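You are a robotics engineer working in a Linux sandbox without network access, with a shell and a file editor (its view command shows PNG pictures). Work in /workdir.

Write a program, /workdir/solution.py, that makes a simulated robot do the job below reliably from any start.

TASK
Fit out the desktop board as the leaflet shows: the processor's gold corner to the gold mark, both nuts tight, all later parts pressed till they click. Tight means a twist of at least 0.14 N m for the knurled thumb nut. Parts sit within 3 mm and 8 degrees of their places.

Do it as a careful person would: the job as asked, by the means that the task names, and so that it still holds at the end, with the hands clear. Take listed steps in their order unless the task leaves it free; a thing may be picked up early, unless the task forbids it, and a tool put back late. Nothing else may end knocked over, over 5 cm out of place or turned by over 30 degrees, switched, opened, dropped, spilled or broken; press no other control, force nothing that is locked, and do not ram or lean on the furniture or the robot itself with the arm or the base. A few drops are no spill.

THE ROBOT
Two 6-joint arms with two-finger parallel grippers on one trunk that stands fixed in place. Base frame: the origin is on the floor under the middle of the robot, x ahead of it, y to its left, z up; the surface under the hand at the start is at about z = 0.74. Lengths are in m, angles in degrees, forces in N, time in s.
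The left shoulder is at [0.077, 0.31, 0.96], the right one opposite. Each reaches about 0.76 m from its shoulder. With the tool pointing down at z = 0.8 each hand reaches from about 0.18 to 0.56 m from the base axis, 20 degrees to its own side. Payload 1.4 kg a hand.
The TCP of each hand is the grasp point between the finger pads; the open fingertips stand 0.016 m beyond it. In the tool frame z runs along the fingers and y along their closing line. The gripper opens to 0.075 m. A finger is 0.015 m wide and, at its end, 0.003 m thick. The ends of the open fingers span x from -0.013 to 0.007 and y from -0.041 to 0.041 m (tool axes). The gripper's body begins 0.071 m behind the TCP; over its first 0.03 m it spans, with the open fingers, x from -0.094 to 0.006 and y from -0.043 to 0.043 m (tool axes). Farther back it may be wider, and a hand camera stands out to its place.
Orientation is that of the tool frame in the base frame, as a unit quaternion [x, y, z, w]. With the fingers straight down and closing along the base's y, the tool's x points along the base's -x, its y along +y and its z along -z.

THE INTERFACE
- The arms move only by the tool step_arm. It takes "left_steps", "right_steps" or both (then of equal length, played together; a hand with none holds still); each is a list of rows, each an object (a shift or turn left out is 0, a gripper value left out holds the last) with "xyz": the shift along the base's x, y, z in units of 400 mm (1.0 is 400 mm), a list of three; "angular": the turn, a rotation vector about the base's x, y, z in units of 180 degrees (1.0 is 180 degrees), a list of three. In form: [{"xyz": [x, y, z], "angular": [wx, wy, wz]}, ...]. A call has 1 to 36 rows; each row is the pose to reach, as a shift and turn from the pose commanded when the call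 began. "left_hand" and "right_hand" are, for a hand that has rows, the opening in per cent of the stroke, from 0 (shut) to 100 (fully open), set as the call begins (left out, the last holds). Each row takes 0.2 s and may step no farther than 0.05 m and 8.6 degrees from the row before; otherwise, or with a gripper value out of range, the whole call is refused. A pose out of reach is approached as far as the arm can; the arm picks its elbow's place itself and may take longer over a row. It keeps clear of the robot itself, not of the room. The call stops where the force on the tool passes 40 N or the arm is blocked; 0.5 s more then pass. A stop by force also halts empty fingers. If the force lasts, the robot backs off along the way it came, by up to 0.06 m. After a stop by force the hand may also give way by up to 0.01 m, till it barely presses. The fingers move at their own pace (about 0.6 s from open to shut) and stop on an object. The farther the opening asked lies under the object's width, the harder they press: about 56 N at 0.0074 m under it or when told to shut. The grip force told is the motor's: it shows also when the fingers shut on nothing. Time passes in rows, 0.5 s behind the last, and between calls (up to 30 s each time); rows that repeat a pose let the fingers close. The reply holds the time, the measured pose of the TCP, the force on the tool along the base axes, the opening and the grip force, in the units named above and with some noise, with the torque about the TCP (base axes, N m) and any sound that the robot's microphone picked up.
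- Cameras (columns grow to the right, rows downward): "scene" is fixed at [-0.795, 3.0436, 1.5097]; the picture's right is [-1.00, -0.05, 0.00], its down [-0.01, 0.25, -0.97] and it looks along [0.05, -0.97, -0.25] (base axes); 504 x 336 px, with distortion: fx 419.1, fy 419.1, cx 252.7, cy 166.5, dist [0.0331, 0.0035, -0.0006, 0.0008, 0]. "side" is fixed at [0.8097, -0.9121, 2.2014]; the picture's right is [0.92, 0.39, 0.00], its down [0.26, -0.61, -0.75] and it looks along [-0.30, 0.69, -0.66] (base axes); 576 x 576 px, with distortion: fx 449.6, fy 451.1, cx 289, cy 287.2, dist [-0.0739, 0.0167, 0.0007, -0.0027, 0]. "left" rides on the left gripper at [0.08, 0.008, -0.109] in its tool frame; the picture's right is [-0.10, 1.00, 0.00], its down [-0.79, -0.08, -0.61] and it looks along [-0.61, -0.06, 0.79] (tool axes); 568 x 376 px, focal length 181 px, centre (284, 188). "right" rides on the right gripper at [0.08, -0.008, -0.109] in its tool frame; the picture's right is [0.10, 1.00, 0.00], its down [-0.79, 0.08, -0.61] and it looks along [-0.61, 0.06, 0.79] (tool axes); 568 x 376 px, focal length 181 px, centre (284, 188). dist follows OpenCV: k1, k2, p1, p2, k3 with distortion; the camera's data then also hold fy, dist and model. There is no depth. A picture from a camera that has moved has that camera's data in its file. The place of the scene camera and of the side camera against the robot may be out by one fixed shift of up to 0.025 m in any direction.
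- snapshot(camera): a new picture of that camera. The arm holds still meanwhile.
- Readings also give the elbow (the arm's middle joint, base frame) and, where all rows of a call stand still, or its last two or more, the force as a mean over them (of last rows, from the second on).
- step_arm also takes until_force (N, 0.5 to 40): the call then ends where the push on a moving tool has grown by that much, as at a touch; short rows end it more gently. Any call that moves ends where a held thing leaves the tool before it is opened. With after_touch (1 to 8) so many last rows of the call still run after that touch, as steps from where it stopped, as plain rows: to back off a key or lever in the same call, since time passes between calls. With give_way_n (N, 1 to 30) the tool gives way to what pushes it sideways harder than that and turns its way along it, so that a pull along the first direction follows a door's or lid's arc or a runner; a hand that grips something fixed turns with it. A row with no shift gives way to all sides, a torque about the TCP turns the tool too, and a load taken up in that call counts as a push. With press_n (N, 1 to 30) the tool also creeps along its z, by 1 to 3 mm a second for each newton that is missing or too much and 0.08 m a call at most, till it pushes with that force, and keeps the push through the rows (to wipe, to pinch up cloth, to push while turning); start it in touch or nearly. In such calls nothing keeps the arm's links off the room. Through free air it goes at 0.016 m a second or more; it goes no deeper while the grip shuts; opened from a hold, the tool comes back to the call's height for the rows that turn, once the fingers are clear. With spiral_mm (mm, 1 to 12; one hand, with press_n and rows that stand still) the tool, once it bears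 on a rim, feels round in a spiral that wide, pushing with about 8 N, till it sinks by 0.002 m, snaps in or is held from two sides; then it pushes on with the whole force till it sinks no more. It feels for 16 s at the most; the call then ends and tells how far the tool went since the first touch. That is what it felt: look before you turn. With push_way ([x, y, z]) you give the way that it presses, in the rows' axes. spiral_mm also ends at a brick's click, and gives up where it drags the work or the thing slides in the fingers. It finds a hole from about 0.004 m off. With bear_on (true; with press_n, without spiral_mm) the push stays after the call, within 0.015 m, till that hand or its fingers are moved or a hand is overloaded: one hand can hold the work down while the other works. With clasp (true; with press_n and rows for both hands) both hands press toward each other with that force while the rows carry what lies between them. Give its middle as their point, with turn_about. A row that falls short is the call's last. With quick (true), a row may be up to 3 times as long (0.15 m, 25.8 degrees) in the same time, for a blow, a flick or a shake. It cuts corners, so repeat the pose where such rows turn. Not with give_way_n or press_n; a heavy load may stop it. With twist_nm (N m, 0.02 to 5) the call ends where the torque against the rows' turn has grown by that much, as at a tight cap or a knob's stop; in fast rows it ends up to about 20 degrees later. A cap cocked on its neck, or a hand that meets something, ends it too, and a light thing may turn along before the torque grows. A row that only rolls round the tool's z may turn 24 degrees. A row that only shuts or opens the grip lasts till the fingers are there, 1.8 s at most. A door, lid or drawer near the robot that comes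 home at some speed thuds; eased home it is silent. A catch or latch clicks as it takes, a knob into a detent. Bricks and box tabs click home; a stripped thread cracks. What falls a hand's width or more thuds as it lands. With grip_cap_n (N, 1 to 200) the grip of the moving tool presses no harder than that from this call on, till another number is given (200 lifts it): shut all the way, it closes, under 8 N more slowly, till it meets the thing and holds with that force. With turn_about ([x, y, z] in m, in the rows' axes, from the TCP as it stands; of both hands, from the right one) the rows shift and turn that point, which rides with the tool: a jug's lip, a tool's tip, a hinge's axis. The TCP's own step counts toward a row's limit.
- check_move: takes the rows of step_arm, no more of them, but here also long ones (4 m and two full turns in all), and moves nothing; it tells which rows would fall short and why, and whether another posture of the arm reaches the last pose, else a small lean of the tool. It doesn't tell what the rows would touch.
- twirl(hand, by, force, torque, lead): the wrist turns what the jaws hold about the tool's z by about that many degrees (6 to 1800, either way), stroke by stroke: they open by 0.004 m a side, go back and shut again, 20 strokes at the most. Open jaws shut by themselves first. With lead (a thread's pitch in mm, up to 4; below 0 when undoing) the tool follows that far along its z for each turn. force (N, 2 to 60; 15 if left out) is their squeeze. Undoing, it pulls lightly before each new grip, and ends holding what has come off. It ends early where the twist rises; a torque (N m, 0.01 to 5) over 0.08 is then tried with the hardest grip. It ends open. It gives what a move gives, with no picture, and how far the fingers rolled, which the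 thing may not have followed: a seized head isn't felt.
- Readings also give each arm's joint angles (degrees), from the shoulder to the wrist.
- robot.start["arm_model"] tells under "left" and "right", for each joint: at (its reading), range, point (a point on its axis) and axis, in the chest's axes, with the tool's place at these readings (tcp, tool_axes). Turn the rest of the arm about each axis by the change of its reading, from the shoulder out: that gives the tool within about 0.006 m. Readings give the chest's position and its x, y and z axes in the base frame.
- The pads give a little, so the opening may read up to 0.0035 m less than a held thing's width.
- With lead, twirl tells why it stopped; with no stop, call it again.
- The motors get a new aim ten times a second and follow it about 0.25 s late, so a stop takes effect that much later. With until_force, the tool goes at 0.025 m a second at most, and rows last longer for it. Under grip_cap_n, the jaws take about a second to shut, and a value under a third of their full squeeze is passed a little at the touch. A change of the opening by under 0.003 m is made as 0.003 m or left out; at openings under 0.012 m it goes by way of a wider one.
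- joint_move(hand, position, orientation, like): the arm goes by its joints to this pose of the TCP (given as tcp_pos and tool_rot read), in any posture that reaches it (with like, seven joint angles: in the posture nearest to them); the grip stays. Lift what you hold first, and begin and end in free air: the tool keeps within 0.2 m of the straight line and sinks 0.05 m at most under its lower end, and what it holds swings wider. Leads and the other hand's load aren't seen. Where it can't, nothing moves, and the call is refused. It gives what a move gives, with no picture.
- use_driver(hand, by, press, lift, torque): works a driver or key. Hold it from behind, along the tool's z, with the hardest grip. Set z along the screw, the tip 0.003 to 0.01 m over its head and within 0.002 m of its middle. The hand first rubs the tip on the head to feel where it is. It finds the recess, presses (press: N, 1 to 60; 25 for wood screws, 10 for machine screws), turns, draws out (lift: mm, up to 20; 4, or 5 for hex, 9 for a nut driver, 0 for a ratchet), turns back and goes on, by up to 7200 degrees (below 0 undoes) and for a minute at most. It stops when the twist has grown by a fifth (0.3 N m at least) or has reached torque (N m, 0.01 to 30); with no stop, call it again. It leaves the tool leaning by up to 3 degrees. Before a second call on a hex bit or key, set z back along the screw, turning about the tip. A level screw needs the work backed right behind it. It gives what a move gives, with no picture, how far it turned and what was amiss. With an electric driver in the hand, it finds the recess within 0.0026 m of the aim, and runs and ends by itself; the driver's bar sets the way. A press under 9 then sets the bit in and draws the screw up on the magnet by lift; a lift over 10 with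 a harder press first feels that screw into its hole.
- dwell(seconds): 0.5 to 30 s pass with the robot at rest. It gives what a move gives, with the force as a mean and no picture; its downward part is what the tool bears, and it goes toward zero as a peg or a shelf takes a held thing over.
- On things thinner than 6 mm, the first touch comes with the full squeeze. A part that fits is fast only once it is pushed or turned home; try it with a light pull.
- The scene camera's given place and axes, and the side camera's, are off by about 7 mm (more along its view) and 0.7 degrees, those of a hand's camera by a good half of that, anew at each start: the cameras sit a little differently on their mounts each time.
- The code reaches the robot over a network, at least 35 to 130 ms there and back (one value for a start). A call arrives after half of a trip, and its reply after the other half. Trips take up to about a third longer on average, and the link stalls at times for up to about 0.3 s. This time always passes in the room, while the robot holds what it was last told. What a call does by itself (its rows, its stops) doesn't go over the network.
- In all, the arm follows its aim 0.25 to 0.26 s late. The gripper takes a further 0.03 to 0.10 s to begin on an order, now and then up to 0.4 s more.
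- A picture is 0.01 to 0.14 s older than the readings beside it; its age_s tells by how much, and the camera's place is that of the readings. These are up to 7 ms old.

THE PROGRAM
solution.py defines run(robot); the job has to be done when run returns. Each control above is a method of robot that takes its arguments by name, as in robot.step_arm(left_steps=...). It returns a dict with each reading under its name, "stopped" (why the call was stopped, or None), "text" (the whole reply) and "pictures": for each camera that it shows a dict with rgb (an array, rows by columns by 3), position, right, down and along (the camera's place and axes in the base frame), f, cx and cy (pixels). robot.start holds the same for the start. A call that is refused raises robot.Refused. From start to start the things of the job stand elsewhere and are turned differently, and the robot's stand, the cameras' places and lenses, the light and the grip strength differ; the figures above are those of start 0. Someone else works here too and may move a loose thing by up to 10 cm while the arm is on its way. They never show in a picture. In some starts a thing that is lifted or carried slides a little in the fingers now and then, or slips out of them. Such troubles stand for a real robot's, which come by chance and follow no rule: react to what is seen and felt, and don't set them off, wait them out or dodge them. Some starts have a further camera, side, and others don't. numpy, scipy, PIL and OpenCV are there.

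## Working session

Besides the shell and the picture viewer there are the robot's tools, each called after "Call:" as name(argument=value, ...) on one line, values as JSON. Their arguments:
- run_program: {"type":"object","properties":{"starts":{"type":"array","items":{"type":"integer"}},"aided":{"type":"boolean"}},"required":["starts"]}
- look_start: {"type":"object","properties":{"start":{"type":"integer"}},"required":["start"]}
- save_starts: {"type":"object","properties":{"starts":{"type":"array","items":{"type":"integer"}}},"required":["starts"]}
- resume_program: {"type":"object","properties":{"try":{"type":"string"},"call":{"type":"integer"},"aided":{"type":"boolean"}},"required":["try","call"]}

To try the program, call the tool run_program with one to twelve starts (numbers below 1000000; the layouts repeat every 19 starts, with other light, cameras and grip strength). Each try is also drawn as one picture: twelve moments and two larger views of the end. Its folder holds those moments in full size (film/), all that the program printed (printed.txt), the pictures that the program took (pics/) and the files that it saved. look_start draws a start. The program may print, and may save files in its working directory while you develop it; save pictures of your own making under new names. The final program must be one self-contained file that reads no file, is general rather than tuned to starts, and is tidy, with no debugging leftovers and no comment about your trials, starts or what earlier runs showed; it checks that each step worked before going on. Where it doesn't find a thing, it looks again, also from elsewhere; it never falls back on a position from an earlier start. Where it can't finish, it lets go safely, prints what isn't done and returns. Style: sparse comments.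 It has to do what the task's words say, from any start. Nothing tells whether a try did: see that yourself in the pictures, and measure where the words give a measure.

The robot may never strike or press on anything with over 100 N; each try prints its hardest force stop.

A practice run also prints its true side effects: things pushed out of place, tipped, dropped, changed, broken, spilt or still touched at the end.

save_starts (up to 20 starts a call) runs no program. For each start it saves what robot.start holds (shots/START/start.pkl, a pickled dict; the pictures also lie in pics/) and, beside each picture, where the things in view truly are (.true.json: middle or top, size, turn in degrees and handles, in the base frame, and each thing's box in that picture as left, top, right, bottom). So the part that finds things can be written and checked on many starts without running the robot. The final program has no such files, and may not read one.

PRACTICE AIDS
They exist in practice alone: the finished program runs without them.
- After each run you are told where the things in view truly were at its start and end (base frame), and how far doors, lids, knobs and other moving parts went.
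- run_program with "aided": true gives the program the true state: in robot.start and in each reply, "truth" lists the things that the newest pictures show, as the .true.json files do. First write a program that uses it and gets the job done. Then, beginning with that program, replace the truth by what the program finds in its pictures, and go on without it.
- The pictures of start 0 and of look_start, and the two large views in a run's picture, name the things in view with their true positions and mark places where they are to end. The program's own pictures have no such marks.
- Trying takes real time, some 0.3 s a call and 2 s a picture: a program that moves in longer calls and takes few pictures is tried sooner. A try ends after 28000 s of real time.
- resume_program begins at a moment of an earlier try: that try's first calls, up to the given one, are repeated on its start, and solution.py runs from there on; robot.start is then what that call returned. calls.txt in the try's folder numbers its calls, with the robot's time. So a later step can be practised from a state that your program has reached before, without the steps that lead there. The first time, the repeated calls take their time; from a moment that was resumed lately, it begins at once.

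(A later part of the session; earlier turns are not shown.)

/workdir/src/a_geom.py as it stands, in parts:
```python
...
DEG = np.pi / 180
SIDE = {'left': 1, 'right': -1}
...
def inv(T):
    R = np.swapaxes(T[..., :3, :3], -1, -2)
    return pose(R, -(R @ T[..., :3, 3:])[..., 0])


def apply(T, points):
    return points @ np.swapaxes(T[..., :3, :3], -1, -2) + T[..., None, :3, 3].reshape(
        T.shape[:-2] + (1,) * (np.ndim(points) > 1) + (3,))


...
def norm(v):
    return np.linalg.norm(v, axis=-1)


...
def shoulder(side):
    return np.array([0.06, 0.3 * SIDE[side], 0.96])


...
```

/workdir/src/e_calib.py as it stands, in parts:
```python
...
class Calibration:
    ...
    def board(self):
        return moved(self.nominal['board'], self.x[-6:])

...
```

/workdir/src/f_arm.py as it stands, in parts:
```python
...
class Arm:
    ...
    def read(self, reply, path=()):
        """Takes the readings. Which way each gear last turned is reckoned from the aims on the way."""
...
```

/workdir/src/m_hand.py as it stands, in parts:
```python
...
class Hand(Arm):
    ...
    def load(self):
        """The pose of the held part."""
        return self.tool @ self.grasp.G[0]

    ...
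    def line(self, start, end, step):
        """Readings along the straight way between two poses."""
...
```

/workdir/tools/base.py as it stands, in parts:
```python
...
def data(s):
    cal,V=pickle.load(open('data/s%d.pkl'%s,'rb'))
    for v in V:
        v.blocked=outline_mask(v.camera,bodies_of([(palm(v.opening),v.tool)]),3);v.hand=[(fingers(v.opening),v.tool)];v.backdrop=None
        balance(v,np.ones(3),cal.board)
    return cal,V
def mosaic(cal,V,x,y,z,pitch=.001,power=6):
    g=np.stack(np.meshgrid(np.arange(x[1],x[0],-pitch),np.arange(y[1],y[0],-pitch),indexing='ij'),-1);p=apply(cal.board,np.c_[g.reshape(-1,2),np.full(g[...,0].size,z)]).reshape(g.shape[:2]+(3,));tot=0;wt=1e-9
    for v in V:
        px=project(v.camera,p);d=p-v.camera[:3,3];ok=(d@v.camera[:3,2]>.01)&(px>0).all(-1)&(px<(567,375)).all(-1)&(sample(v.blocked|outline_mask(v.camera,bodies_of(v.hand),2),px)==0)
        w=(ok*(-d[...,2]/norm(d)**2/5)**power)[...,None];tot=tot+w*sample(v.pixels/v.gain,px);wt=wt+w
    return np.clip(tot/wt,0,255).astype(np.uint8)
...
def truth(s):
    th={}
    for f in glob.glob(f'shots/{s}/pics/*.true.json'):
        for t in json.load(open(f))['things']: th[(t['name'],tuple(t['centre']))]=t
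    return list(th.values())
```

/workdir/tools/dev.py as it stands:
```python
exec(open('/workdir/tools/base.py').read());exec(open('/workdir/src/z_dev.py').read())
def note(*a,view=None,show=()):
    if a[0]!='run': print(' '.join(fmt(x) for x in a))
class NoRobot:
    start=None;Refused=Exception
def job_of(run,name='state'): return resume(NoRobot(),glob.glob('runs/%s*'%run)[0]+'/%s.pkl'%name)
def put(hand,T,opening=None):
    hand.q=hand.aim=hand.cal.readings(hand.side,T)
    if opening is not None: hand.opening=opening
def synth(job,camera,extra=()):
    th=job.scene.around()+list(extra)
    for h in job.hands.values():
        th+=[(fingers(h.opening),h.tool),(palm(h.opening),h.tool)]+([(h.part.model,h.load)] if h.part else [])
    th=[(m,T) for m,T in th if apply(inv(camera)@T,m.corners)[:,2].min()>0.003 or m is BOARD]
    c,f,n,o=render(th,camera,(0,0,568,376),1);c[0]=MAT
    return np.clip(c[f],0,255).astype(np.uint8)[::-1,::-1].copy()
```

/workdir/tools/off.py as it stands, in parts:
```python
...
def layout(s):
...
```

```bash
cd /workdir && cat src/p_seat.py src/q_job.py; cat x9.py x11.py
```

```text
# ---------------------------------------------------------------- seating

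SEARCH = MM * np.array([(0, 0, 0)] * 2 + [(r * np.cos(a), r * np.sin(a), 0) for r, a in zip(
    0.6 * np.sqrt(np.arange(2, 24)), np.arange(22) * 137.5 * DEG)])
TIP = np.array([-0.75, 0, 14.6]) * MM
NUT_OPENING, PITCH, STROKE_STEP, LOOSE_TURNS, MOST_TURNS = 0.032, 0.0008, 6.9 * DEG, 5.9, 12


class Fitter(Handler):
    """Sets parts into their seats, presses them home and turns the nuts."""

    def line_up(self, hand, entry, terrain, board):
        """Brings the part just over its entry, so that the shoulder alone will lower it in. Tells the board's pose."""
        def miss():
            point = apply(board, entry[:3, 3])
            swing, gap = jacobian(hand.side, hand.q, point)[:3, 1], hand.load[:3, 3] - point
            note('line up', (gap - swing * gap[2] / swing[2])[:2], gap[2])
            return norm(gap - swing * gap[2] / swing[2]) + max(-gap[2], 0) + max(gap[2] - 0.008, 0)

        for tries in range(10):
            q = self.cal.readings(hand.side, board @ entry @ inv(hand.grasp.G[0]))
            q[1] += 0.004 / jacobian(hand.side, q, apply(board, entry[:3, 3]))[2, 1]
            hand.run_in(self.cal.tool(hand.side, q), terrain)
            if miss() < 0.0011 + 0.0001 * tries:
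                board = self.sight_seat(hand)[0]
                if miss() < 0.0007 + 0.0001 * tries:
                    break
        return board

    def seating(self, hand, seats, terrain):
        """The cost of bringing the held part home in its present grasp, if need be but for a last press, and the best seat."""
        for short in (0, 0.002):
            cost, twin = rate_stations(self.cal, hand.side, hand.grasp, shifted(seats, short * Z), terrain, LETTING_GO)
            if np.isfinite(cost[0]):
                break
        return cost + 1500 * short, twin[0]

    def present(self, hand, entry, terrain):
        """Holds the part over its entry, where both cameras make it out. Tells the board's pose."""
        self.go(hand, shifted(self.scene.board @ entry, 0.02 * Z) @ inv(hand.grasp.G[0]), terrain)
        tried = []
        for _ in range(3):
            self.watch(hand, shifted(hand.tool, -0.018 * Z), terrain, tried)
            board, fit = self.sight_seat(hand, True)
            if fit.sure or not self.watching:
                break
            tried.append(hand.other.tool)
        if fit.look < 0.3:
            raise Stuck('the %s cannot be made out in the fingers' % hand.part.kind.name)
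        return board

    def seat(self, hand, seat, terrain, offsets):
        """Tries to set the held part into a seat, which is given in the board's frame. Tells whether it went in and was let go."""
        part, kind = hand.part, hand.part.kind
        entry, stop, first = shifted(seat, kind.entry * Z), shifted(seat, kind.stop * Z), hand.grasp.G[0].copy()
        board = self.present(hand, entry, terrain)
        for offset in offsets:
            distance, angle = kind.apart(hand.grasp.G[0], first)
            if angle > 10 * DEG or (distance > 0.003 or angle > 4 * DEG) and np.isinf(self.seating(hand, (board @ seat)[None], terrain)[0]):
                break
            board = self.line_up(hand, shifted(entry, offset), terrain, board)
            point, clicks = apply(board, seat[:3, 3]), hand.clicks
            home = self.cal.readings(hand.side, board @ shifted(stop, offset) @ inv(hand.grasp.G[0]))
            hand.push(5, point, hand.sink(hand.load[2, 3] - point[2] - kind.entry + 0.001, point))
            hand.push(10, point, home)
            inside = hand.clicks > clicks
            if not inside:
                felt = hand.load[2, 3] - point[2] + 0.0023
                seen = self.sight_seat(hand)[0]
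                miss = difference(hand.load, seen @ seat)
                note('peck', offset, felt, miss, hand.force)
                inside = (felt + 2 * miss[2]) / 3 < (kind.entry + kind.stop) / 2 + 0.0005 and norm(miss[:2]) < 0.0025
            if inside and kind.clicks:
                hand.press(point, home, clicks)
            hand.relax(point)
            if inside and kind.clicks and hand.clicks == clicks:
                seen = self.sight_seat(hand)[0]
                miss = difference(hand.load, seen @ seat)
                inside = miss[2] < kind.entry - 0.0007 and norm(miss[:2]) < 0.002
                note('no click', miss, inside)
            if inside or hand.clicks > clicks:
                self.release(hand, self.scene.board @ stop, terrain, 'seated')
                part.fast, part.turns = hand.clicks > clicks, 0
                return True
            hand.glide(shifted(hand.tool, (point[2] + kind.entry + 0.01 - hand.load[2, 3]) * Z))
        hand.glide(shifted(hand.tool, 0.02 * Z))
        return False

    def sits(self, part, view):
        """Looks whether a part that was let go sits in its seat, or so that a press can bring it home."""
        scene, kind, views = self.scene, part.kind, [view]
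        high, askew = (kind.entry, 8 * DEG) if kind.clicks else (min(kind.entry / 2, 0.003), 3.5 * DEG)
        while True:
            view, hand = views[-1], self.hands[views[-1].side]
            fit = self.board_in(hand, view)
            board = fit.T if fit.share > 0.5 else scene.board
            shift = board @ inv(scene.board)
            T, around = shift @ part.T, [(model, shift @ T) for model, T in scene.around([part])]
            doubts, both = [lying_doubt(part, T, *doubt) for doubt in ((0.7, 1.5, 2, 2), (4, 3, 8, 8))], [view] + self.side_views(hand, board)
            fit = seek(kind, T, *doubts, both, lambda v: v.hand + around)
            miss = fit.T[:3, 3] - T[:3, 3]
            for view in both: note('sits', '%.2f/%.2f/%.1f' % (fit.look, fit.share, fit.seen) + '!' * fit.surprise, difference(fit.T, T), view=view, show=[(part.model, fit.T)])
            if fit.sure and norm(miss[:2]) < 0.002 and miss[2] < high and kind.apart(fit.T, T)[1] < askew:
                return True
            more = self.close_up(part, views) if len(views) < 3 else []
            if not more:
                break
            views += more
        part.T, part.state = inv(shift) @ fit.T if fit.sure else part.T, 'astray'
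        return False

    def press_home(self, part):
        """Presses on a part with the shut fingers till it clicks. Tells the hand that did."""
        terrain, found = self.scene.terrain(), []
        top = part.T[:3, 3].copy()
        top[2] = terrain.height(top, 2)
        yaw, tilt, roll = [g.ravel() * DEG for g in np.meshgrid(np.arange(-30, 31, 15), np.arange(-20, 56, 5), np.arange(-90, 91, 30))]
        for hand in self.hands.values():
            R = pointing(np.arctan2(*(top - shoulder(hand.side))[1::-1]) + yaw, tilt, roll)
            T = pose(R, top - R @ TIP + np.outer(abs(R[:, 2, :2]) @ (0.00625, 0.0027), Z))
            room = np.minimum(*[self.cal.reach(hand.side, shifted(T, rise * Z))[1] for rise in (0, 0.02)])
            free = terrain.clearance(shifted(T, 0.005 * Z), hand_balls(0)[12:])
            cost = np.where((room > DEG) & (free > 0.003), 2 * lack(room, 12 * DEG) + 2 * lack(free, 0.008), np.inf)
            cost += abs(tilt) + 0.3 * abs(roll) + abs(yaw * tilt) + 2 * norm(top - shoulder(hand.side))
            found.append((cost.min(), hand, T[cost.argmin()]))
        cost, hand, T = min(found, key=lambda f: f[0])
        if not np.isfinite(cost):
            raise Stuck('the %s is out of reach for a press' % part.kind.name)
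        self.go(hand, shifted(T, 0.02 * Z), terrain, 0)
        fit, clicks = self.board_in(hand, self.look(hand)), hand.clicks
        if fit.share > 0.5:
            T = fit.T @ inv(self.scene.board) @ T
        for tries in range(4):
            hand.run_in(shifted(T, 0.004 * Z), terrain)
            if norm(hand.tool[:2, 3] - T[:2, 3]) < 0.0015:
                break
        point = apply(T, TIP)
        home = hand.sink(hand.tool[2, 3] - T[2, 3], point)
        hand.push(8, point, home)
        hand.press(point, home, clicks)
        for force in (35, 42):
            if hand.clicks == clicks:
                hand.shove(force, point, home)
        hand.relax(point)
        hand.glide(shifted(hand.tool, 0.02 * Z))
        part.fast = hand.clicks > clicks
        note('pressed', hand.side, T, part.fast)
        return hand

    def strokes(self, part, home):
        """The hand that can turn a nut the farthest at one go, and its poses in the nut's frame from first to last."""
        terrain, found = self.scene.terrain([part]), []
        for hand, depth, tilt in itertools.product(self.hands.values(), (0.012, 0.009, 0.006), np.arange(-20, 51, 5) * DEG):
            radial = np.arctan2(*(home[:3, 3] - shoulder(hand.side))[1::-1])
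            R = pointing(radial + np.arange(22, -23, -1) * STROKE_STEP, tilt)
            T = pose(R, home[:3, 3] + (part.model.high[2] - depth) * Z - R @ ANCHOR)
            room = np.minimum(*[self.cal.reach(hand.side, shifted(T, rise * Z))[1] for rise in (0, 0.03)])
            free = terrain.clearance(T, hand_balls(NUT_OPENING))
            ease = np.minimum(room / (20 * DEG), free / 0.008)
            for count in (7, 11, 15, 19):
                least = np.lib.stride_tricks.sliding_window_view(ease, count).min(1)
                if least.max() > 0.2:
                    worth = np.log(count) - 2 * lack(least.max(), 1) + 60 * depth - 0.4 * abs(tilt)
                    found.append((worth, hand, inv(home) @ T[least.argmax():][:count]))
        if not found:
            raise Stuck('the nut is out of reach')
        return max(found, key=lambda f: f[0])[1:]

    def screw(self, part, most):
        """Turns a nut stroke by stroke, till it has made so many turns or is tight."""
        home = self.scene.board @ part.seat
        hand, stroke = self.strokes(part, home)
        terrain, stops = self.scene.terrain(), 0
        height = lambda: max(part.kind.stop - PITCH * part.turns, 0)
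        note('strokes', hand.side, len(stroke), home @ stroke[0])
        self.go(hand, shifted(home @ stroke[0], (height() + 0.03) * Z), terrain, NUT_OPENING)
        fit = self.board_in(hand, self.look(hand))
        place = pose(home[:3, :3], apply(fit.T, part.seat[:3, 3])) if fit.share > 0.5 else home
        hand.run_in(shifted(place @ stroke[0], height() * Z), terrain, -Z, 0.02)
        while True:
            path = [self.cal.readings(hand.side, T) for T in shifted(place @ stroke, height() * Z)]
            gap = hand.tool[:3, 3] - self.cal.tool(hand.side, path[0])[:3, 3]
            if not hand.shut() or hand.opening < 0.012:
                part.state = 'astray'
                break
            start = hand.tool
            aims = [aim + hand.bearing(-3 * Z, place[:3, 3], q) - hand.aim_for(q) for aim, q in zip(hand.ahead(path), path[1:])]
            reply = hand.drive(aims, twist_nm=0.2 + 0.08 * stops)
            turned = -difference(hand.tool, start)[5]
            part.turns += turned / (2 * np.pi)
            note('stroke', gap, hand.opening, turned / DEG, reply[hand.side + '_ft_torque'][2] * 100, part.turns)
            stops = stops + 1 if 'torque' in (reply['stopped'] or '') else 0
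            part.fast = stops >= (2 if part.turns > LOOSE_TURNS - 0.3 else 4)
            if part.fast or part.turns > most:
                break
            back = path[:max(int(turned / STROKE_STEP), 1)][::-1]
            hand.drive([hand.aim_for(hand.q)] * 3 + hand.ahead([hand.q] + back), opening=NUT_OPENING)
        hand.drive([hand.aim_for(hand.q)] * 3, opening=NUT_OPENING)
        hand.glide(shifted(hand.tool, 0.035 * Z))
        part.T = shifted(home, height() * Z)
        if part.turns > MOST_TURNS:
            part.state = 'astray'


# ---------------------------------------------------------------- the job

class Job(Fitter):
    def fetch(self, part):
        """Picks a part up. Tells the hand that holds it."""
        for hand in self.hands.values():
            if hand.part is part:
                return hand
        if any(hand.part for hand in self.hands.values()):
            raise Stuck('a hand is not free')
        for _ in range(5):
            self.locate(part)
            hand = self.pick(part, self.planner(part))
            if hand:
                return hand
        part.decoys.append(part.middle)
        part.lose(part.middle)
        raise Stuck('the %s could not be picked up' % part.kind.name)

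    def arrange(self, hand):
        """Passes the part on till a hand can seat it. Tells that hand, the seat that it can reach, and the terrain."""
        part, misses = hand.part, 0
        planner = self.planner(part)
        for _ in range(6):
            self.in_hand(hand, [hand.look()], self.scene.around())
            cost, twin = self.seating(hand, planner.seats, planner.terrain)
            step = planner.best({hand.side: (hand.grasp, np.zeros(1), cost)})
            note('next', cost, step.cost, step.taker is not None)
            if step.side is None or misses > 2:
                break
            if step.taker is None:
                return hand, part.seat @ part.kind.twins[twin], planner.terrain
            if self.hand_over(hand, step, planner.terrain):
                hand = hand.other
            else:
                planner.grasps.shun(step.taker.G[0])
                planner, misses = self.planner(part), misses + 1
        raise Stuck('there is no way to get the %s to its place' % part.kind.name)

    def insert(self, part):
        """Brings a part into its seat and lets go of it."""
        hand = self.fetch(part)
        for offsets in np.split(SEARCH, 3):
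            hand, seat, terrain = self.arrange(hand)
            if self.seat(hand, seat, terrain, offsets):
                if not part.fast and self.sits(part, hand.look()):
                    part.fast = not part.kind.clicks and not part.kind.stop
                return
        self.grasps(part.kind).shun(hand.grasp.G[0])
        raise Stuck('the %s does not go into its place' % part.kind.name)

    def waits(self, part):
        """Whether a nut is run down and has to wait for the other one, so that the cooler stays level."""
        fellows = [p for p in self.scene.parts if p.kind is part.kind and p.state != 'seated']
        return part.state == 'seated' and part.turns > LOOSE_TURNS and bool(fellows)

    def fasten(self, part):
        if part.kind.stop:
            alone = any(p.kind is part.kind and p.state != 'seated' for p in self.scene.parts)
            return self.screw(part, LOOSE_TURNS if alone else MOST_TURNS)
        for _ in range(2):
            hand = self.press_home(part)
            if part.fast or not self.sits(part, hand.look()):
                return
        part.state = 'astray'

    def free_hands(self):
        for hand in list(self.hands.values()) * 2:
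            try:
                if hand.part is not None:
                    self.lay_down(hand)
            except Slipped:
                self.mislay(hand)
            except Exception as trouble:
                note('STUCK', trouble if isinstance(trouble, Stuck) else traceback.format_exc()[-700:])
                print('The %s hand cannot let go: %s' % (hand.side, trouble))

    def mislay(self, hand):
        """Gives up a part that has left the fingers."""
        part, place = hand.part, apply(hand.load, hand.part.model.middle)
        note('SLIP', part.kind.name, hand.load)
        hand.part = None
        part.lose(np.r_[place[:2], TABLE_Z + 0.01])
        hand.glide(shifted(hand.tool, 0.02 * Z))

    def fit_part(self, part):
        """Some tries to bring a part into its seat and make it fast."""
        for _ in range(3):
            if part.fast or self.waits(part):
                return
            try:
                if part.state != 'seated':
                    self.insert(part)
                if part.state == 'seated' and not part.fast:
                    self.fasten(part)
            except Slipped as slip:
                self.mislay(slip.hand)
            except Exception as trouble:
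                note('STUCK', trouble if isinstance(trouble, Stuck) else traceback.format_exc()[-700:])
                print('Trouble with the %s: %s' % (part.kind.name, trouble))
                self.free_hands()

    def work(self):
        self.survey()
        for step in self.steps:
            parts = [part for part in self.scene.parts if part.kind in step]
            for part in parts * 3:
                self.fit_part(part)
            if not all(part.fast for part in parts):
                raise Stuck('a step of the leaflet could not be finished')

    def withdraw(self):
        """Lets go of everything and takes the hands out of the way."""
        for hand in self.hands.values():
            try:
                self.free_hands()
                hand.park(self.scene.terrain() if self.scene else Terrain([], 0.83))
            except Exception as trouble:
                print('The %s hand stays where it is: %s' % (hand.side, trouble))


def run(robot):
    job = Job(robot)
    try:
        job.work()
    except Exception as trouble:
        print('Stopped:', trouble)
    job.withdraw()
    undone = [part.kind.name for part in job.scene.parts if not part.fast] if job.scene else ['everything']
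    print('Not done: ' + ', '.join(undone) if undone else 'The board is fitted out.')
def run(robot):
    job=begin(robot)
    guard(job,lambda:(job.survey(),save(job,'after_survey'),whole(job)))
def run(robot):
    job=begin(robot)
    guard(job,lambda:(job.survey(),save(job,'after_survey'),whole(job,('video','network'))))
```

```bash
cd /workdir && cat src/z_dev.py src/g_terrain.py tools/off.py t86.py; grep -n "LEAFLET" src/*.py; ls runs | tail -15; du -sh runs
```

```text
import pickle, time, os, traceback, resource
np.set_printoptions(precision=2, suppress=True, linewidth=170)
class Budget(BaseException): pass
LIMIT = []; LOG = []; NOW = [0, 0]; SHOTS = []
class Spy:
    def __init__(s, robot, n=0): s._r, s.start, s.Refused, s.n = robot, robot.start, robot.Refused, n
    def __getattr__(s, name):
        def call(**kw):
            s.n += 1
            if LIMIT and s.n > LIMIT[0]: LIMIT.clear(); s.n -= 1; raise Budget()
            r = getattr(s._r, name)(**kw)
            NOW[:] = s.n, r.get('t', NOW[1])
            t = ' | '.join(x for x in extra(r).split(' | ') if 'allow a turn' not in x and 'so far' not in x).replace('; the commanded pose is now the measured one','') if name != 'snapshot' else ''
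            if t: note('!!', t[:300])
            LOG.append((s.n, name, {k: v for k, v in kw.items() if 'steps' not in k}, {k: v for k, v in r.items() if k != 'pictures'}))
            return r
        return call
    def __reduce__(s): return (int, (s.n,))
def extra(r):
    return ' | '.join(l for l in r['text'].split('\n') if not re.match(r'(t:|chest|(left|right)[_ ](tcp_pos|tool_rot|ft_|grip_w|finger_f|joint|elbow|mean))', l))
def plain(o): return {k: v for k, v in o.__dict__.items()}
import sys,types
def _register():
    m=sys.modules['sol']=types.ModuleType('sol');m.__dict__.update(globals())
    for c in list(globals().values()):
        if isinstance(c,type) and c.__module__==__name__: c.__module__='sol'
        if isinstance(c,types.FunctionType) and c.__module__==__name__: c.__module__='sol'
def dump(o,name): _register();pickle.dump(o,open(name,'wb'))
class _Load(pickle.Unpickler):
    def find_class(s,m,n): return globals()[n] if m in('sol','__main__') and n in globals() else super().find_class(m,n)
def undump(name): _register();return _Load(open(name,'rb')).load()
def mmdeg(d): return np.r_[d[:3]*1e3,d[3:]/DEG]

def fmt(a):
    if isinstance(a,list) and a and isinstance(a[0],float): return ' '.join('%.1f'%x for x in a)+';'
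    if isinstance(a,(list,tuple)): return '('+' '.join(fmt(x) for x in a)+')'
    if isinstance(a,np.ndarray):
        if a.shape==(4,4): return 'at%s z%s y%s'%((a[:3,3]*1e3).round().astype(int),a[:3,2].round(2),a[:3,1].round(2))
        if a.shape==(6,) and a.dtype.kind=='i': return ''.join('+' if x>0 else '-' for x in a)
        if a.shape==(6,): return str(mmdeg(a).round(1))
        return str((a*1e3).round(1))+'mm' if a.dtype.kind=='f' and abs(a).max()<.09 else str(a.round(2))
    if isinstance(a,(float,np.floating)): return '%.1fmm'%(a*1e3) if 0<abs(a)<.09 else '%.2f'%a if abs(a)<20 else '%.0f'%a
    return str(a)
RUNS=[]
def note(*a,view=None,show=()):
    if a[0]=='run': return RUNS.append(a[1:]+(NOW[0],))
    open('notes.txt','a').write('%d %.0fs '%tuple(NOW)+' '.join(fmt(x) for x in a)+'\n')
    if view is not None: SHOTS.append((NOW[0],a[0],dict(plain(view),hand=None,backdrop=None,strange=None,blocked=None,pixels=cv2.imencode('.jpg',view.pixels,[1,94,cv2.IMWRITE_JPEG_SAMPLING_FACTOR,cv2.IMWRITE_JPEG_SAMPLING_FACTOR_444])[1]),[([k.name for k in JOB[0].kinds if k.model is m],T) for m,T in show]))
JOB=[]
def save(job,name='state',logs=True):
    lib=job.library;job.library={};sc=job.scene
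    if sc:
        for v in sc.views: v.backdrop=v.strange=None
        keep=sc.views,sc.floor;sc.floor=None
        if name!='after_survey': sc.views=[]
    dump(job,name+'.pkl');job.library=lib
    if sc: sc.views,sc.floor=keep
    if SHOTS or LOG: dump((SHOTS,LOG,RUNS),'log_%05d.pkl'%NOW[0]);SHOTS.clear();LOG.clear();RUNS.clear()
    note('saved',name,'cpu %.0f'%time.process_time(),'rss %d'%(resource.getrusage(0).ru_maxrss>>10))
def logs(run,a=0,b=99999):
    import glob
    out=[[],[],[]];first=0
    for f in sorted(glob.glob(glob.glob('/workdir/runs/%s*'%run)[0]+'/log_*.pkl')):
        last=int(f[-9:-4])
        if last>=a and first<=b:
            for o,x in zip(out,undump(f)): o+=x
        first=last
    return out
def resume(robot,path):
    KINDS=leaflet();job=undump(path);spy=Spy(robot,job.hands['left'].robot);JOB[:]=[job]
    for h in job.hands.values(): h.robot=spy
    for k in job.kinds:
        new=[n for st in KINDS for n in st if n.name==k.name][0];k.__dict__.update(new.__dict__)
    for p in job.scene.parts: p.model=p.kind.model
    job.scene.floor=Terrain([(BOARD,job.scene.board)]+job.scene.pads)
    for h in job.hands.values(): h.__dict__.setdefault('adrift',False)
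    return job
def begin(robot):
    job=Job(Spy(robot));JOB[:]=[job];return job
def shot(view,name): cv2.imwrite(name+'.png',view.pixels[::-1,::-1,::-1])

def guard(job,f):
    import traceback
    try: f()
    except Exception as e: note('EXC',traceback.format_exc()[-500:] if not isinstance(e,Stuck) else repr(e));print('EXC',repr(e)[:200],NOW)
    save(job)
def nth(job,name,k):
    kind=[q for q in job.kinds if q.name==name][0];return [p for p in job.scene.parts if p.kind is kind][k]

def whole(job,names=None,skip=(),budget=230):
    res=[]
    for step in job.steps:
        parts=[p for p in job.scene.parts if p.kind in step]
        for part in parts+parts[:1]*bool(step[0].stop):
            kind=part.kind;k=[p for p in parts if p.kind is kind].index(part)
            if names and not any(kind.name.startswith(n) for n in names) and part.state!='seated':
                job.scene.walls.append((kind.model,job.scene.board@part.seat));continue
            if part.fast or kind.name in skip: continue
            note('=====',kind.name,k);t=NOW[0];LIMIT[:]=[t+budget+(160 if kind.stop else 0)]
            try: job.fit_part(part)
            except (Exception,Budget) as e: note('EXC',traceback.format_exc()[-600:] if not isinstance(e,(Stuck,Budget)) else repr(e))
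            LIMIT.clear();ok=part.fast or job.waits(part);res.append('%s:%d'%(kind.name[:4] if ok else kind.name[:4].upper(),NOW[0]-t))
            if not ok:
                note('FAILED',kind.name)
                for h in job.hands.values():
                    if h.part is not None:
                        try: h.glide(shifted(h.tool,.02*Z));job.lay_down(h)
                        except Exception as e:
                            note('DROPPED',repr(e))
                            if h.part is not None: h.part.lose(None);h.part=None
                            h.grip(.075)
                if kind.name=='cooler': skip=skip+('thumb nut','fan')
                if kind.name=='thumb nut': skip=skip+('thumb nut',)
            save(job,'after_'+kind.name.replace(' ','_')+str(k or ''),False)
    job.withdraw();note('RESULT',' '.join(res));print(' '.join(res));save(job)


# ---------------------------------------------------------------- room for the hands

class Terrain:
    """The height of everything on the table and of the robot's trunk, and how far points are from it."""

    CORNER, PITCH, SHAPE = np.array([0.08, -0.8]), 0.0015, (620, 1040)
    RADII = np.array([0, 1.5, 3, 4.5, 7.5, 12, 18, 24, 33, 45]) * MM

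    def __init__(self, things, level=TABLE_Z):
        height = np.full(self.SHAPE, level, np.float32)
        bodies = [apply(T, s.corners) for model, T in things for s in model.solids if s.hard] + [s.corners for s in TRUNK]
        for corners in sorted(bodies, key=lambda c: c[:, 2].max()):
            if corners[:, 2].max() > level:
                outline = cv2.convexHull(np.round((corners[:, 1::-1] - self.CORNER[::-1]) / self.PITCH * 16).astype(np.int32))
                cv2.fillConvexPoly(height, outline, float(corners[:, 2].max()), shift=4)
        levels = [height]
        for step in np.round(np.diff(self.RADII) / self.PITCH).astype(int):
            levels.append(cv2.dilate(levels[-1], cv2.getStructuringElement(cv2.MORPH_ELLIPSE, (2 * step + 1,) * 2)))
        self.levels = np.stack(levels, -1)
        self.reach = np.r_[0, (self.RADII[1:] + self.RADII[:-1]) / 2].astype(np.float32)

    def height(self, points, level=0):
        cells = np.clip(np.round((points[..., :2] - self.CORNER) / self.PITCH).astype(int), 0, np.subtract(self.SHAPE, 1))
        return self.levels[cells[..., 0], cells[..., 1], level]

    def distance(self, points):
        """Negative within things."""
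        above = points[..., 2:].astype(np.float32) - self.height(points, slice(None))
        beside = np.hypot(self.reach, np.maximum(above, 0)).min(-1)
        return np.where(above[..., 0] < 0, above[..., 0], np.minimum(beside, self.RADII[-1]))

    def clearance(self, poses, balls):
        """The least distance of balls, given as x, y, z and radius, at each of the poses."""
        return (self.distance(apply(poses, balls[..., :3])) - balls[..., 3]).min(-1)

    def headroom(self, poses, balls):
        """As clearance, but allowing for things that lie on the table unknown."""
        points = apply(poses, balls[..., :3])
        return (np.minimum(self.distance(points), points[..., 2] - TABLE_Z - 0.025) - balls[..., 3]).min(-1)


def finger_outline():
    z, back, inner, outer = np.array(FINGER)[::-1].T
    points = []
    for level in (15, 11, 7, 2, -4, -12, -21, -31, -42, -54):
        rear = np.interp(level, z, back)
        for x in np.linspace(rear, 5.5, 3 + int(-rear / 22)):
            for y in (np.interp(level, z, inner), np.interp(level, z, outer))[7 < level < 15:]:
                points += [(x, s * y, level, 0) for s in (1, -1)]
    return np.array(points) * MM


def body_outline():
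    """The gripper's body, the camera with its bracket, and the wrist."""
    points = [(x, y, -71, 0) for x in np.linspace(-94, 6, 6) for y in np.linspace(-43, 43, 5)]
    points += [(x, y, -101, 0) for x in (-94, -44, 6) for y in (-44, 0, 44)]
    points += [(87, 0, -118, 19), (62, 0, -133, 10), (35, 0, -149, 10), (8, 0, -160, 14)]
    points += [(-44 + 24 * np.cos(a), 24 * np.sin(a), z, 16) for a in np.arange(6) * np.pi / 3 for z in (-125, -165, -200)]
    return np.array(points) * MM


LINK_RADIUS = 0.05
FINGER_BALLS, BODY_BALLS = finger_outline(), body_outline()
SLIDER_BALLS = MM * np.array([(x, y, z, 0) for x in (-78, -50, -22, 6) for y in (-26, 26) for z in (-62, -76)])


def opened(balls, opening):
    return balls + np.sign(balls) * (0, 0.5, 0, 0) * np.asarray(opening)[..., None, None]


def hand_balls(opening):
    return np.vstack([opened(FINGER_BALLS, opening), opened(SLIDER_BALLS, opening), BODY_BALLS])


def hand_distance(points, opening, slack=0):
    """How far points in the tool frame are from the fingers, which may open by slack, and from the rest of the hand."""
    x, y, z = np.moveaxis(points, -1, 0) / np.float32(MM)
    y = abs(y)
    gap = y - opening / MM / 2
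    outer = np.maximum(5.3 - 0.18 * z, 2.5 - 0.41 * z) + slack / MM / 2
    finger = np.max([x - 5.5, 0.66 * z - 0.75 * x - 14.9, z - 15, -76 - z, -gap, gap - outer], 0)
    body = np.max([x - 14, -94 - x, np.minimum(y - 44, gap - 26 - slack / MM / 2), z + 60, -230 - z], 0)
    camera = np.max([x - 106, -x, y - 20, z + 99, -175 - z], 0)
    return finger * MM, np.minimum(body, camera) * MM


def link_balls(side, q):
    """Balls of LINK_RADIUS along the upper arm and the forearm."""
    origins = chain(side, q)[1]
    return np.stack([origins[..., j, :] * (1 - t) + origins[..., j + 1, :] * t
                     for j in (1, 2) for t in (0.25, 0.5, 0.75, 1)] + [origins[..., 4, :]], -2)
exec(open('/workdir/tools/dev.py').read())
def layout(s):
    f='data/job%d.pkl'%s
    if not os.path.exists(f):
        job=job_of('037_start39','after_processor');cal,V=data(s);job.cal=cal
        job.steps=leaflet();job.kinds=[k for st in job.steps for k in st]
        for h in job.hands.values(): h.cal=cal;h.q=h.aim=h.parking;h.part=None
        job.scene=Scene(cal.board,job.kinds,V);job.scene.find([p for p in job.scene.parts if p.state=='loose'],V)
        job.scene.floor=None;job.scene.views=[];job.library={};dump(job,f)
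    return resume(NoRobot(),f)
class Done(Exception): pass
GR={}
def grasps_cached(kind):
    if kind.name not in GR: GR[kind.name]=grasps_of(kind)
    g=GR[kind.name];return Grasps(g.G,g.width,g.cost.copy(),g.play)
exec(open('/workdir/tools/off.py').read())
def note(*a,**k): pass
names=sys.argv[2].split(',') if len(sys.argv)>2 else None
for s in eval(sys.argv[1]):
    job=layout(s);job.grasps=grasps_cached;out=[]
    for part in job.scene.parts:
        if not names or part.kind.name.startswith(tuple(names)):
            pl=job.planner(part);e=min(x.min() for x in pl.ends.values());res=[]
            b=Planner.best
            def best(s_,st):
                r=b(s_,st);res.append(r);raise Done
            Planner.best=best
            try: part.T is None or job.pick(part,pl)
            except Done: pass
            Planner.best=b
            out.append('%s %.0f/%s'%(part.kind.name[:4],e,'?' if not res else '%.0f'%res[0].cost+'h'*(res[0].taker is not None)))
        part.T=job.scene.board@part.seat;part.state='seated'
    print(s,(job.scene.board[:2,3]*1e3).round().astype(int),' '.join(out),flush=True)
src/c_models.py:72:LEAFLET = Model([box((-2, 150), 426, (0, 300), WHITE)])
src/j_scene.py:87:        self.walls.append((LEAFLET, best_place(chart, votes, self.yaws, edge)))
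035_start4
035_start7
036_start19
036_start23
036_start24
036_start30
037_start38
037_start39
037_start40
037_start43
037_start44
037_start47
037_start48
037_start49
038_start44
3.0G	runs
```

```bash
cd /workdir && sed -n '/^LOW\|^HIGH\|^LINKS\|^SIDE/p' src/a_geom.py; sed -n '/^def chain/,/^def fk/p;/^def ik/,/^def weight/p' src/a_geom.py; grep -n "def reach" -A12 src/e_calib.py; sed -n '/^def fan/,/^def sq/p' src/c_models.py; grep -n "^FINGER\b\|^FINGER =" -A2 src/c_models.py; python3 - <<'E'
import pickle
s=pickle.load(open('shots/0/start.pkl','rb'))
print([ (j['range']) for j in s['arm_model']['right']['joints']] if 'joints' in s['arm_model']['right'] else s['arm_model']['right'])
E
```

```text
SIDE = {'left': 1, 'right': -1}
LINKS = np.array([(0.02, 0, 0), (0, 0, 0.264), (0.245, 0, 0.06), (0.074, 0, 0), (0, 0, 0), (0.1663, 0, -0.044)])
LOW = np.array([-140, -88, -60, -88, -88, -118]) * DEG
HIGH = np.array([140, 118, 66, 88, 88, 118]) * DEG
def chain(side, q):
    """Tool pose, joint origins and joint axes, for one set of joint angles or an array of them."""
    p, R, origins, axes = shoulder(side) + 0 * q[..., :3], RAKE, [], []
    for j in range(6):
        R = R @ turn(AXES[j], q[..., j])
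        origins.append(p)
        axes.append(R[..., AXES[j]])
        p = p + R @ LINKS[j]
    return pose(R @ TOOL, p), np.stack(origins, -2), np.stack(axes, -2)


def fk(side, q):
def ik(side, T, error=np.zeros(6)):
    """Joint angles, and how far their readings are from the nearest limit, which is negative out of reach."""
    R = RAKE.T @ T[..., :3, :3] @ TOOL.T
    w = (T[..., :3, 3] - shoulder(side)) @ RAKE - R @ LINKS[5]
    base = np.arctan2(w[..., 1], w[..., 0])
    R = rz(-base) @ R
    pitch = np.arctan2(-R[..., 2, 0], R[..., 0, 0])
    x = np.hypot(w[..., 0], w[..., 1]) - LINKS[0, 0] - LINKS[3, 0] * np.cos(pitch)
    z = w[..., 2] + LINKS[3, 0] * np.sin(pitch)
    a, b = norm(LINKS[1]), norm(LINKS[2])
    cosine = (x * x + z * z - a * a - b * b) / (2 * a * b)
    bend = np.arccos(np.clip(cosine, -1, 1))
    upper = np.arctan2(x, z) - np.arctan2(b * np.sin(bend), a + b * np.cos(bend))
    straight = np.arctan2(LINKS[2, 0], LINKS[2, 2])
    elbow = bend - straight
    q = np.stack([base, upper, elbow, pitch - upper - elbow, np.arcsin(np.clip(R[..., 1, 0], -1, 1)),
                  np.arctan2(-R[..., 1, 2], R[..., 1, 1])], -1)
    room = np.minimum(q - error - LOW, HIGH + error - q)
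    room[..., 2] = np.minimum(np.cos(LOW[2] + error[2] + straight) - cosine, HIGH[2] + error[2] - elbow)
    return q, room.min(-1)


def pointing(yaw=0.0, tilt=0.0, roll=0.0):
    """Tool axes: fingers down, leaned by tilt toward the heading yaw, and rolled."""
    return rz(yaw) @ ry(-tilt) @ np.diag([-1., 1, -1]) @ rz(roll)


def weight_torque(side, q):
70:    def reach(self, side, T):
71-        """Roughly the readings at which the tool has these poses, and the room to their limits."""
72-        error = self.error(side, DEG * np.array([0, 45, -20, 40, 0, 0]))
73-        q, room = ik(side, shifted(T, -self.base(side)), error)
74-        return q - error, room
75-
76-    def readings(self, side, T, lag=np.zeros(6)):
77-        true = q = ik(side, shifted(T, -self.base(side)))[0]
78-        for _ in range(3):
79-            q = true - self.error(side, q, lag)
80-        return q
81-
82-    def camera_model(self, side, q, terms):
def fan():
    return [box(58, 58, (0, 14.7), BLACK), disc((0, 0), 55, (0, 14.72), (38, 38, 38), 2, False, 20),
            disc((0, 0), 18, (0, 14.8), (230, 160, 110), 2, False, 16)] + [
        disc((x, y), 4, (0, 15), SILVER, 2, False, 8) for x in (-24.5, 24.5) for y in (-24.5, 24.5)]


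def square_sink():
168:FINGER = ((14.6, -7, 0.05, 2.7), (-12.2, -30.5, 0.85, 7.5), (-54, -67.6, 3.5, 24.7), (-62, -75, 3.8, 25))
169-
170-
{'at': [31.69, 16.27, 0.0, 87.51, 75.67, 90.07, 31.14], 'range': [[-148.0, 173.0], [-88.0, 118.0], [0.0, 0.0], [2.0, 175.0], [-88.0, 88.0], [2.0, 178.0], [-118.0, 118.0]], 'point': [[0.06, -0.3, -0.0409], [0.077, -0.2895, 0.0], [0.077, -0.2895, 0.0], [0.1399, -0.2506, 0.2534], [0.3546, -0.1181, 0.2534], [0.3888, -0.097, 0.1797], [0.3555, -0.1176, 0.1441]], 'axis': [[0.0, 0.0, 1.0], [-0.5253, 0.8509, 0.0], [0.0, 0.0, 0.0], [-0.5253, 0.8509, 0.0], [-0.5253, 0.8509, 0.0], [-0.8509, -0.5253, -0.0096], [0.0088, 0.004, -1.0]], 'slides': [False, False, False, False, False, False, False], 'tcp': [0.3127, -0.1175, 0.0127], 'tool_axes': [[-0.9999, -0.0095, -0.0089], [-0.0096, 0.9999, 0.0039], [0.0088, 0.004, -1.0]]}
```

```bash
cd /workdir && cat > t87.py <<'E'
exec(open('/workdir/tools/off.py').read())
import json,glob
for s in range(19):
    job=layout(s);T=job.scene.walls[0][1]
    seen={}
    for f in glob.glob('shots/%d/pics/*.true.json'%s)+glob.glob('shots/%d/*.true.json'%s):
        d=json.load(open(f))
        for t in (d if isinstance(d,list) else d.get('things',[])): seen[t.get('name')]=t
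    L=[t for n,t in seen.items() if 'leaf' in n or 'guide' in n or 'manual' in n]
    if s==0: print(list(seen),L)
    print(s,(T[:2,3]*1e3).round(),round(np.arctan2(T[1,0],T[0,0])/DEG,1),[{k:v for k,v in t.items() if k not in('name','box')} for t in L])
E
python3 t87.py 2>&1 | cut -c1-600
```

```text
['desktop processor', 'socket frame', 'finned cooler', 'knurled thumb nut', 'cooler fan', 'red memory stick', 'stick drive', 'drive heat sink', 'long heat sink', 'square heat sink', 'twin fan video card', 'fast network card', 'wireless module'] []
0 [779.  46.] 1.0 []
1 [755. -26.] -0.0 []
2 [716.  16.] 2.9 []
3 [710.   7.] -2.0 []
4 [719. -71.] 3.0 []
5 [767.  13.] -1.1 []
6 [740. -83.] -2.1 []
7 [722. -74.] 3.1 []
8 [737. -41.] 3.9 []
9 [728. -50.] 3.1 []
10 [734. -35.] -3.9 []
11 [803.  -5.] -5.0 []
12 [707. -71.] 0.9 []
13 [755. -62.] -0.1 []
14 [713. -68.] 2.0 []
15 [773. -62.] -7.0 []
16 [758.  -8.] 2.0 []
17 [758. -29.] -1.1 []
18 [ 755. -134.] -0.1 []
```

```bash
cd /workdir && cat tools/base.py | head -60; cat src/h_find.py | sed -n '/^class Chart/,$p' | head -90
```

```text
import sys,os,glob,pickle,time
os.chdir('/workdir');sys.path.insert(0,'/workdir')
for _f in sorted(glob.glob('src/[a-y]_*.py')): exec(compile(open(_f).read(),_f,'exec'))
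from show import snaps,img,sheet
np.set_printoptions(precision=2,suppress=True,linewidth=170)
def gam(im,g=.6): return (255*np.clip(im/255,0,1)**g).astype(np.uint8)
def load8():
    ids,C=pickle.load(open('poses8.pkl','rb'));S=snaps('004_start8');return [img(S[i]) for i in ids],C
def outline(im,things,C,frame,k=5,g=.6,col=(255,255,0)):
    u0,v0,u1,v1=frame
    o=cv2.resize(gam(im[v0:v1,u0:u1],g),None,fx=k,fy=k,interpolation=cv2.INTER_CUBIC)
    if things:
        c,f,n,ow=render(things,C,frame,k);c=c[f]
        e=np.zeros(f.shape,bool);e[1:]|=abs(c[1:]-c[:-1]).max(2)>3;e[:,1:]|=abs(c[:,1:]-c[:,:-1]).max(2)>3
        o[e]=(o[e]*.45+np.array(col)*.55).astype(np.uint8)
    return o[::-1,::-1]
sys.modules['sol']=sys.modules['__main__']
def mmdeg(d): return np.r_[d[:3]*1e3,d[3:]/DEG]
def data(s):
    cal,V=pickle.load(open('data/s%d.pkl'%s,'rb'))
    for v in V:
        v.blocked=outline_mask(v.camera,bodies_of([(palm(v.opening),v.tool)]),3);v.hand=[(fingers(v.opening),v.tool)];v.backdrop=None
        balance(v,np.ones(3),cal.board)
    return cal,V
def mosaic(cal,V,x,y,z,pitch=.001,power=6):
    g=np.stack(np.meshgrid(np.arange(x[1],x[0],-pitch),np.arange(y[1],y[0],-pitch),indexing='ij'),-1);p=apply(cal.board,np.c_[g.reshape(-1,2),np.full(g[...,0].size,z)]).reshape(g.shape[:2]+(3,));tot=0;wt=1e-9
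    for v in V:
        px=project(v.camera,p);d=p-v.camera[:3,3];ok=(d@v.camera[:3,2]>.01)&(px>0).all(-1)&(px<(567,375)).all(-1)&(sample(v.blocked|outline_mask(v.camera,bodies_of(v.hand),2),px)==0)
        w=(ok*(-d[...,2]/norm(d)**2/5)**power)[...,None];tot=tot+w*sample(v.pixels/v.gain,px);wt=wt+w
    return np.clip(tot/wt,0,255).astype(np.uint8)
import json
def truth(s):
    th={}
    for f in glob.glob(f'shots/{s}/pics/*.true.json'):
        for t in json.load(open(f))['things']: th[(t['name'],tuple(t['centre']))]=t
    return list(th.values())
class Chart:
    """Pictures laid flat on a level, for a top view of the table."""

    PITCH, SHAPE = 2 * Terrain.PITCH, (Terrain.SHAPE[0] // 2, Terrain.SHAPE[1] // 2)

    def __init__(self, views, level, hidden):
        cells = np.stack(np.indices(self.SHAPE), -1)
        self.points = np.dstack([Terrain.CORNER + cells * self.PITCH, np.full(self.SHAPE, level)]).astype(np.float32)
        self.views, self.pixels = views, [project(v.camera, self.points).astype(np.float32) for v in views]
        self.worth = [np.float32(sharpness(v, self.points) * in_sight(v, self.points, hidden(v))) for v in views]
        self.seen = np.max(self.worth, 0)

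    def blend(self, images, masks=None):
        total, weight = 0, 1e-3
        for k, (image, pixels, worth) in enumerate(zip(images, self.pixels, self.worth)):
            worth = worth if masks is None else worth * (sample(masks[k], pixels) == 0)
            total, weight = total + worth * sample(image, pixels), weight + worth
        return total / weight


def morph(mask, operation, size):
    return cv2.morphologyEx(mask.astype(np.uint8), operation, np.ones((int(size / Chart.PITCH) | 1,) * 2)) > 0


def peaks(mask, chart, least, apart):
    """The innermost points of the patches of a chart, each with its distance from the patch's edge."""
    depth, found = blur(cv2.distanceTransform(np.uint8(mask), cv2.DIST_L2, 3) * chart.PITCH, 0.8), []
    while len(found) < 30 and depth.max() > least:
        _, size, _, at = cv2.minMaxLoc(depth)
        found.append((chart.points[at[::-1]].astype(float), size))
        cv2.circle(depth, at, int((apart + 1.5 * size) / chart.PITCH), 0, -1)
    return found


def best_place(chart, votes, yaws, boxes):
    """The pose at which rectangles, each with its x and y bounds and a weight, cover the most votes."""
    half, found = int(norm(abs(np.array([b[:2] for b in boxes])).max(2)).max() / chart.PITCH) + 2, []
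    for yaw in yaws:
        kernel = np.zeros((2 * half + 1,) * 2, np.float32)
        for (a, b), (c, d), weight in boxes:
            corners = np.array([(a, c), (b, c), (b, d), (a, d)]) @ rz(yaw)[1::-1, :2].T / chart.PITCH + half
            cv2.fillConvexPoly(kernel, np.round(corners * 16).astype(np.int32), weight, shift=4)
        _, best, _, at = cv2.minMaxLoc(cv2.filter2D(np.float32(votes), -1, kernel, borderType=cv2.BORDER_CONSTANT))
        found.append((best / abs(kernel).sum(), pose(rz(yaw), np.r_[chart.points[at[::-1]][:2], TABLE_Z])))
    return max(found, key=lambda f: f[0])[1]
```

```bash
cd /workdir && cat > t87.py <<'E'
exec(open('/workdir/tools/off.py').read())
for s in range(19):
    job=layout(s);T=job.scene.walls[0][1];out=[]
    for t in truth(s):
        c=np.array(t['centre']);d=min(norm((c-shoulder(k))[:2]) for k in SIDE)
        if d>.64 and 'video' not in t['name']: out.append('%s(%d,%d,%d) r%d t%d'%(t['name'][:8],*c*1e3,d*1e3,t.get('turn',t.get('yaw',0))))
    v=[t for t in truth(s) if 'video' in t['name']]
    print(s,(job.scene.board[:2,3]*1e3).round(),'mat',((job.scene.mat[1][0]+job.scene.board[0,3])*1e3).round(),'vid',v and (np.array(v[0]['centre'][:2])*1e3).round(),'; '.join(out))
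print(truth(0)[4])
E
python3 t87.py 2>&1 | cut -c1-400
```

```text
0 [561.  25.] mat 725.0 vid [647. 318.] knurled (735,-17,752) r731 t-45; long hea(702,-184,747) r652 t73; square h(712,308,747) r652 t173
1 [562. -75.] mat 725.0 vid [635. 201.] cooler f(742,-361,747) r684 t123
2 [511. -26.] mat 674.0 vid [611. 271.] knurled (666,84,752) r643 t16; cooler f(778,-393,747) r723 t-141
3 [513. -74.] mat 677.0 vid [597. 219.] knurled (713,-474,752) r675 t-158
4 [512. -24.] mat 674.0 vid [601. 261.] 
5 [562. -74.] mat 725.0 vid [643. 197.] long hea(730,-439,747) r684 t-24
6 [511. -75.] mat 674.0 vid [601. 211.] 
7 [ 511. -125.] mat 674.0 vid [598. 175.] cooler f(721,-413,747) r670 t39
8 [512. -26.] mat 674.0 vid [601. 261.] 
9 [512. -76.] mat 674.0 vid [619. 210.] cooler f(787,-340,747) r728 t28
10 [512. -74.] mat 674.0 vid [600. 212.] knurled (786,-314,752) r726 t-78
11 [612. -23.] mat 776.0 vid [701. 261.] knurled (704,-344,752) r645 t133; cooler f(787,-341,747) r728 t80
12 [512. -25.] mat 674.0 vid [601. 261.] wireless(698,249,744) r640 t90
13 [562. -75.] mat 725.0 vid [651. 211.] cooler f(718,-366,747) r661 t2
14 [511. -74.] mat 674.0 vid [623. 223.] long hea(769,-340,747) r710 t132
15 [561. -75.] mat 725.0 vid [650. 212.] knurled (704,-79,752) r680 t113; long hea(783,232,747) r726 t-34
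16 [561.  25.] mat 722.0 vid [636. 312.] knurled (705,-79,752) r681 t-44; cooler f(723,-344,747) r664 t-117
17 [ 562. -125.] mat 725.0 vid [654. 161.] cooler f(733,-416,747) r682 t78; long hea(675,-529,747) r656 t-91; long hea(702,-55,749) r687 t-89
18 [562. -77.] mat 726.0 vid [651. 211.] finned c(765,-460,757) r722 t68; long hea(753,216,747) r698 t128
{'name': 'knurled thumb nut', 'centre': [0.62, -0.183, 0.752], 'size': [0.02, 0.02, 0.024], 'yaw': -167.0, 'tilt': 0, 'foot_top_z': [0.74, 0.764], 'box': [91, 250, 104, 259]}
```

```bash
cd /workdir && cat > t88.py <<'E'
exec(open('/workdir/tools/off.py').read())
ims=[]
for s in eval(sys.argv[1]):
    job=layout(s);cal,V=data(s);T=job.scene.walls[0][1]
    m=gam(mosaic(cal,V,(-.02,.36),(-.56,.56),-.01,.001,3),.7).copy()
    def px(p):
        l=apply(inv(cal.board),p);return int((.56-l[1])*1e3),int((.36-l[0])*1e3)
    cv2.line(m,px(apply(T,np.array([0,-.213,0]))),px(apply(T,np.array([0,.213,0]))),(255,0,0),1)
    for p in job.scene.parts:
        if p.T is not None and p.state=='loose': cv2.putText(m,p.kind.name[:4],px(p.middle),0,.45,(0,255,255),1)
    for t in truth(s): cv2.circle(m,px(np.array(t['centre'])),4,(255,255,0),1)
    cv2.putText(m,str(s),(5,20),0,.7,(255,0,255),2);ims.append(m)
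cv2.imwrite('v/a.png',np.vstack(ims)[...,::-1])
E
python3 t88.py "[18,11,10]"; sed -n '/^RACK\|^PAD/,+3p' src/c_models.py; sed -n '/^def video_card/,/^FINGER/p' src/c_models.py | head -30
```

```text
RACK, PAD = Model(rack_solids()), Model([box(150, 212, (0, 5), PINK)])
TRUNK = [box(220, 900, (0, 1000), BLACK), box(326, 440, (0, 1050), BLACK)]
LEAFLET = Model([box((-2, 150), 426, (0, 300), WHITE)])

def video_card():
    solids = [box(2, (-65.5, 80.4), (5, 66.5), (60, 64, 64)), box((-15.5, -1), (-56, 74.5), (6.5, 63.3), BLACK),
              box((-16, 1), (-66.6, -65.4), (4.5, 70), SILVER), box((-12.3, -3.5), (-49, 68.5), (30, 63.6), (95, 180, 120), hard=False),
              box(2, (-42.4, -26), (0, 5), GOLD), box(2, (-22.5, 42.4), (0, 5), GOLD)]
    return solids + [disc((y, 34), 16, (-15.7, -2), (75, 125, 85), 0, False) for y in (-22.5, 43.5)]


FINGER = ((14.6, -7, 0.05, 2.7), (-12.2, -30.5, 0.85, 7.5), (-54, -67.6, 3.5, 24.7), (-62, -75, 3.8, 25))
```

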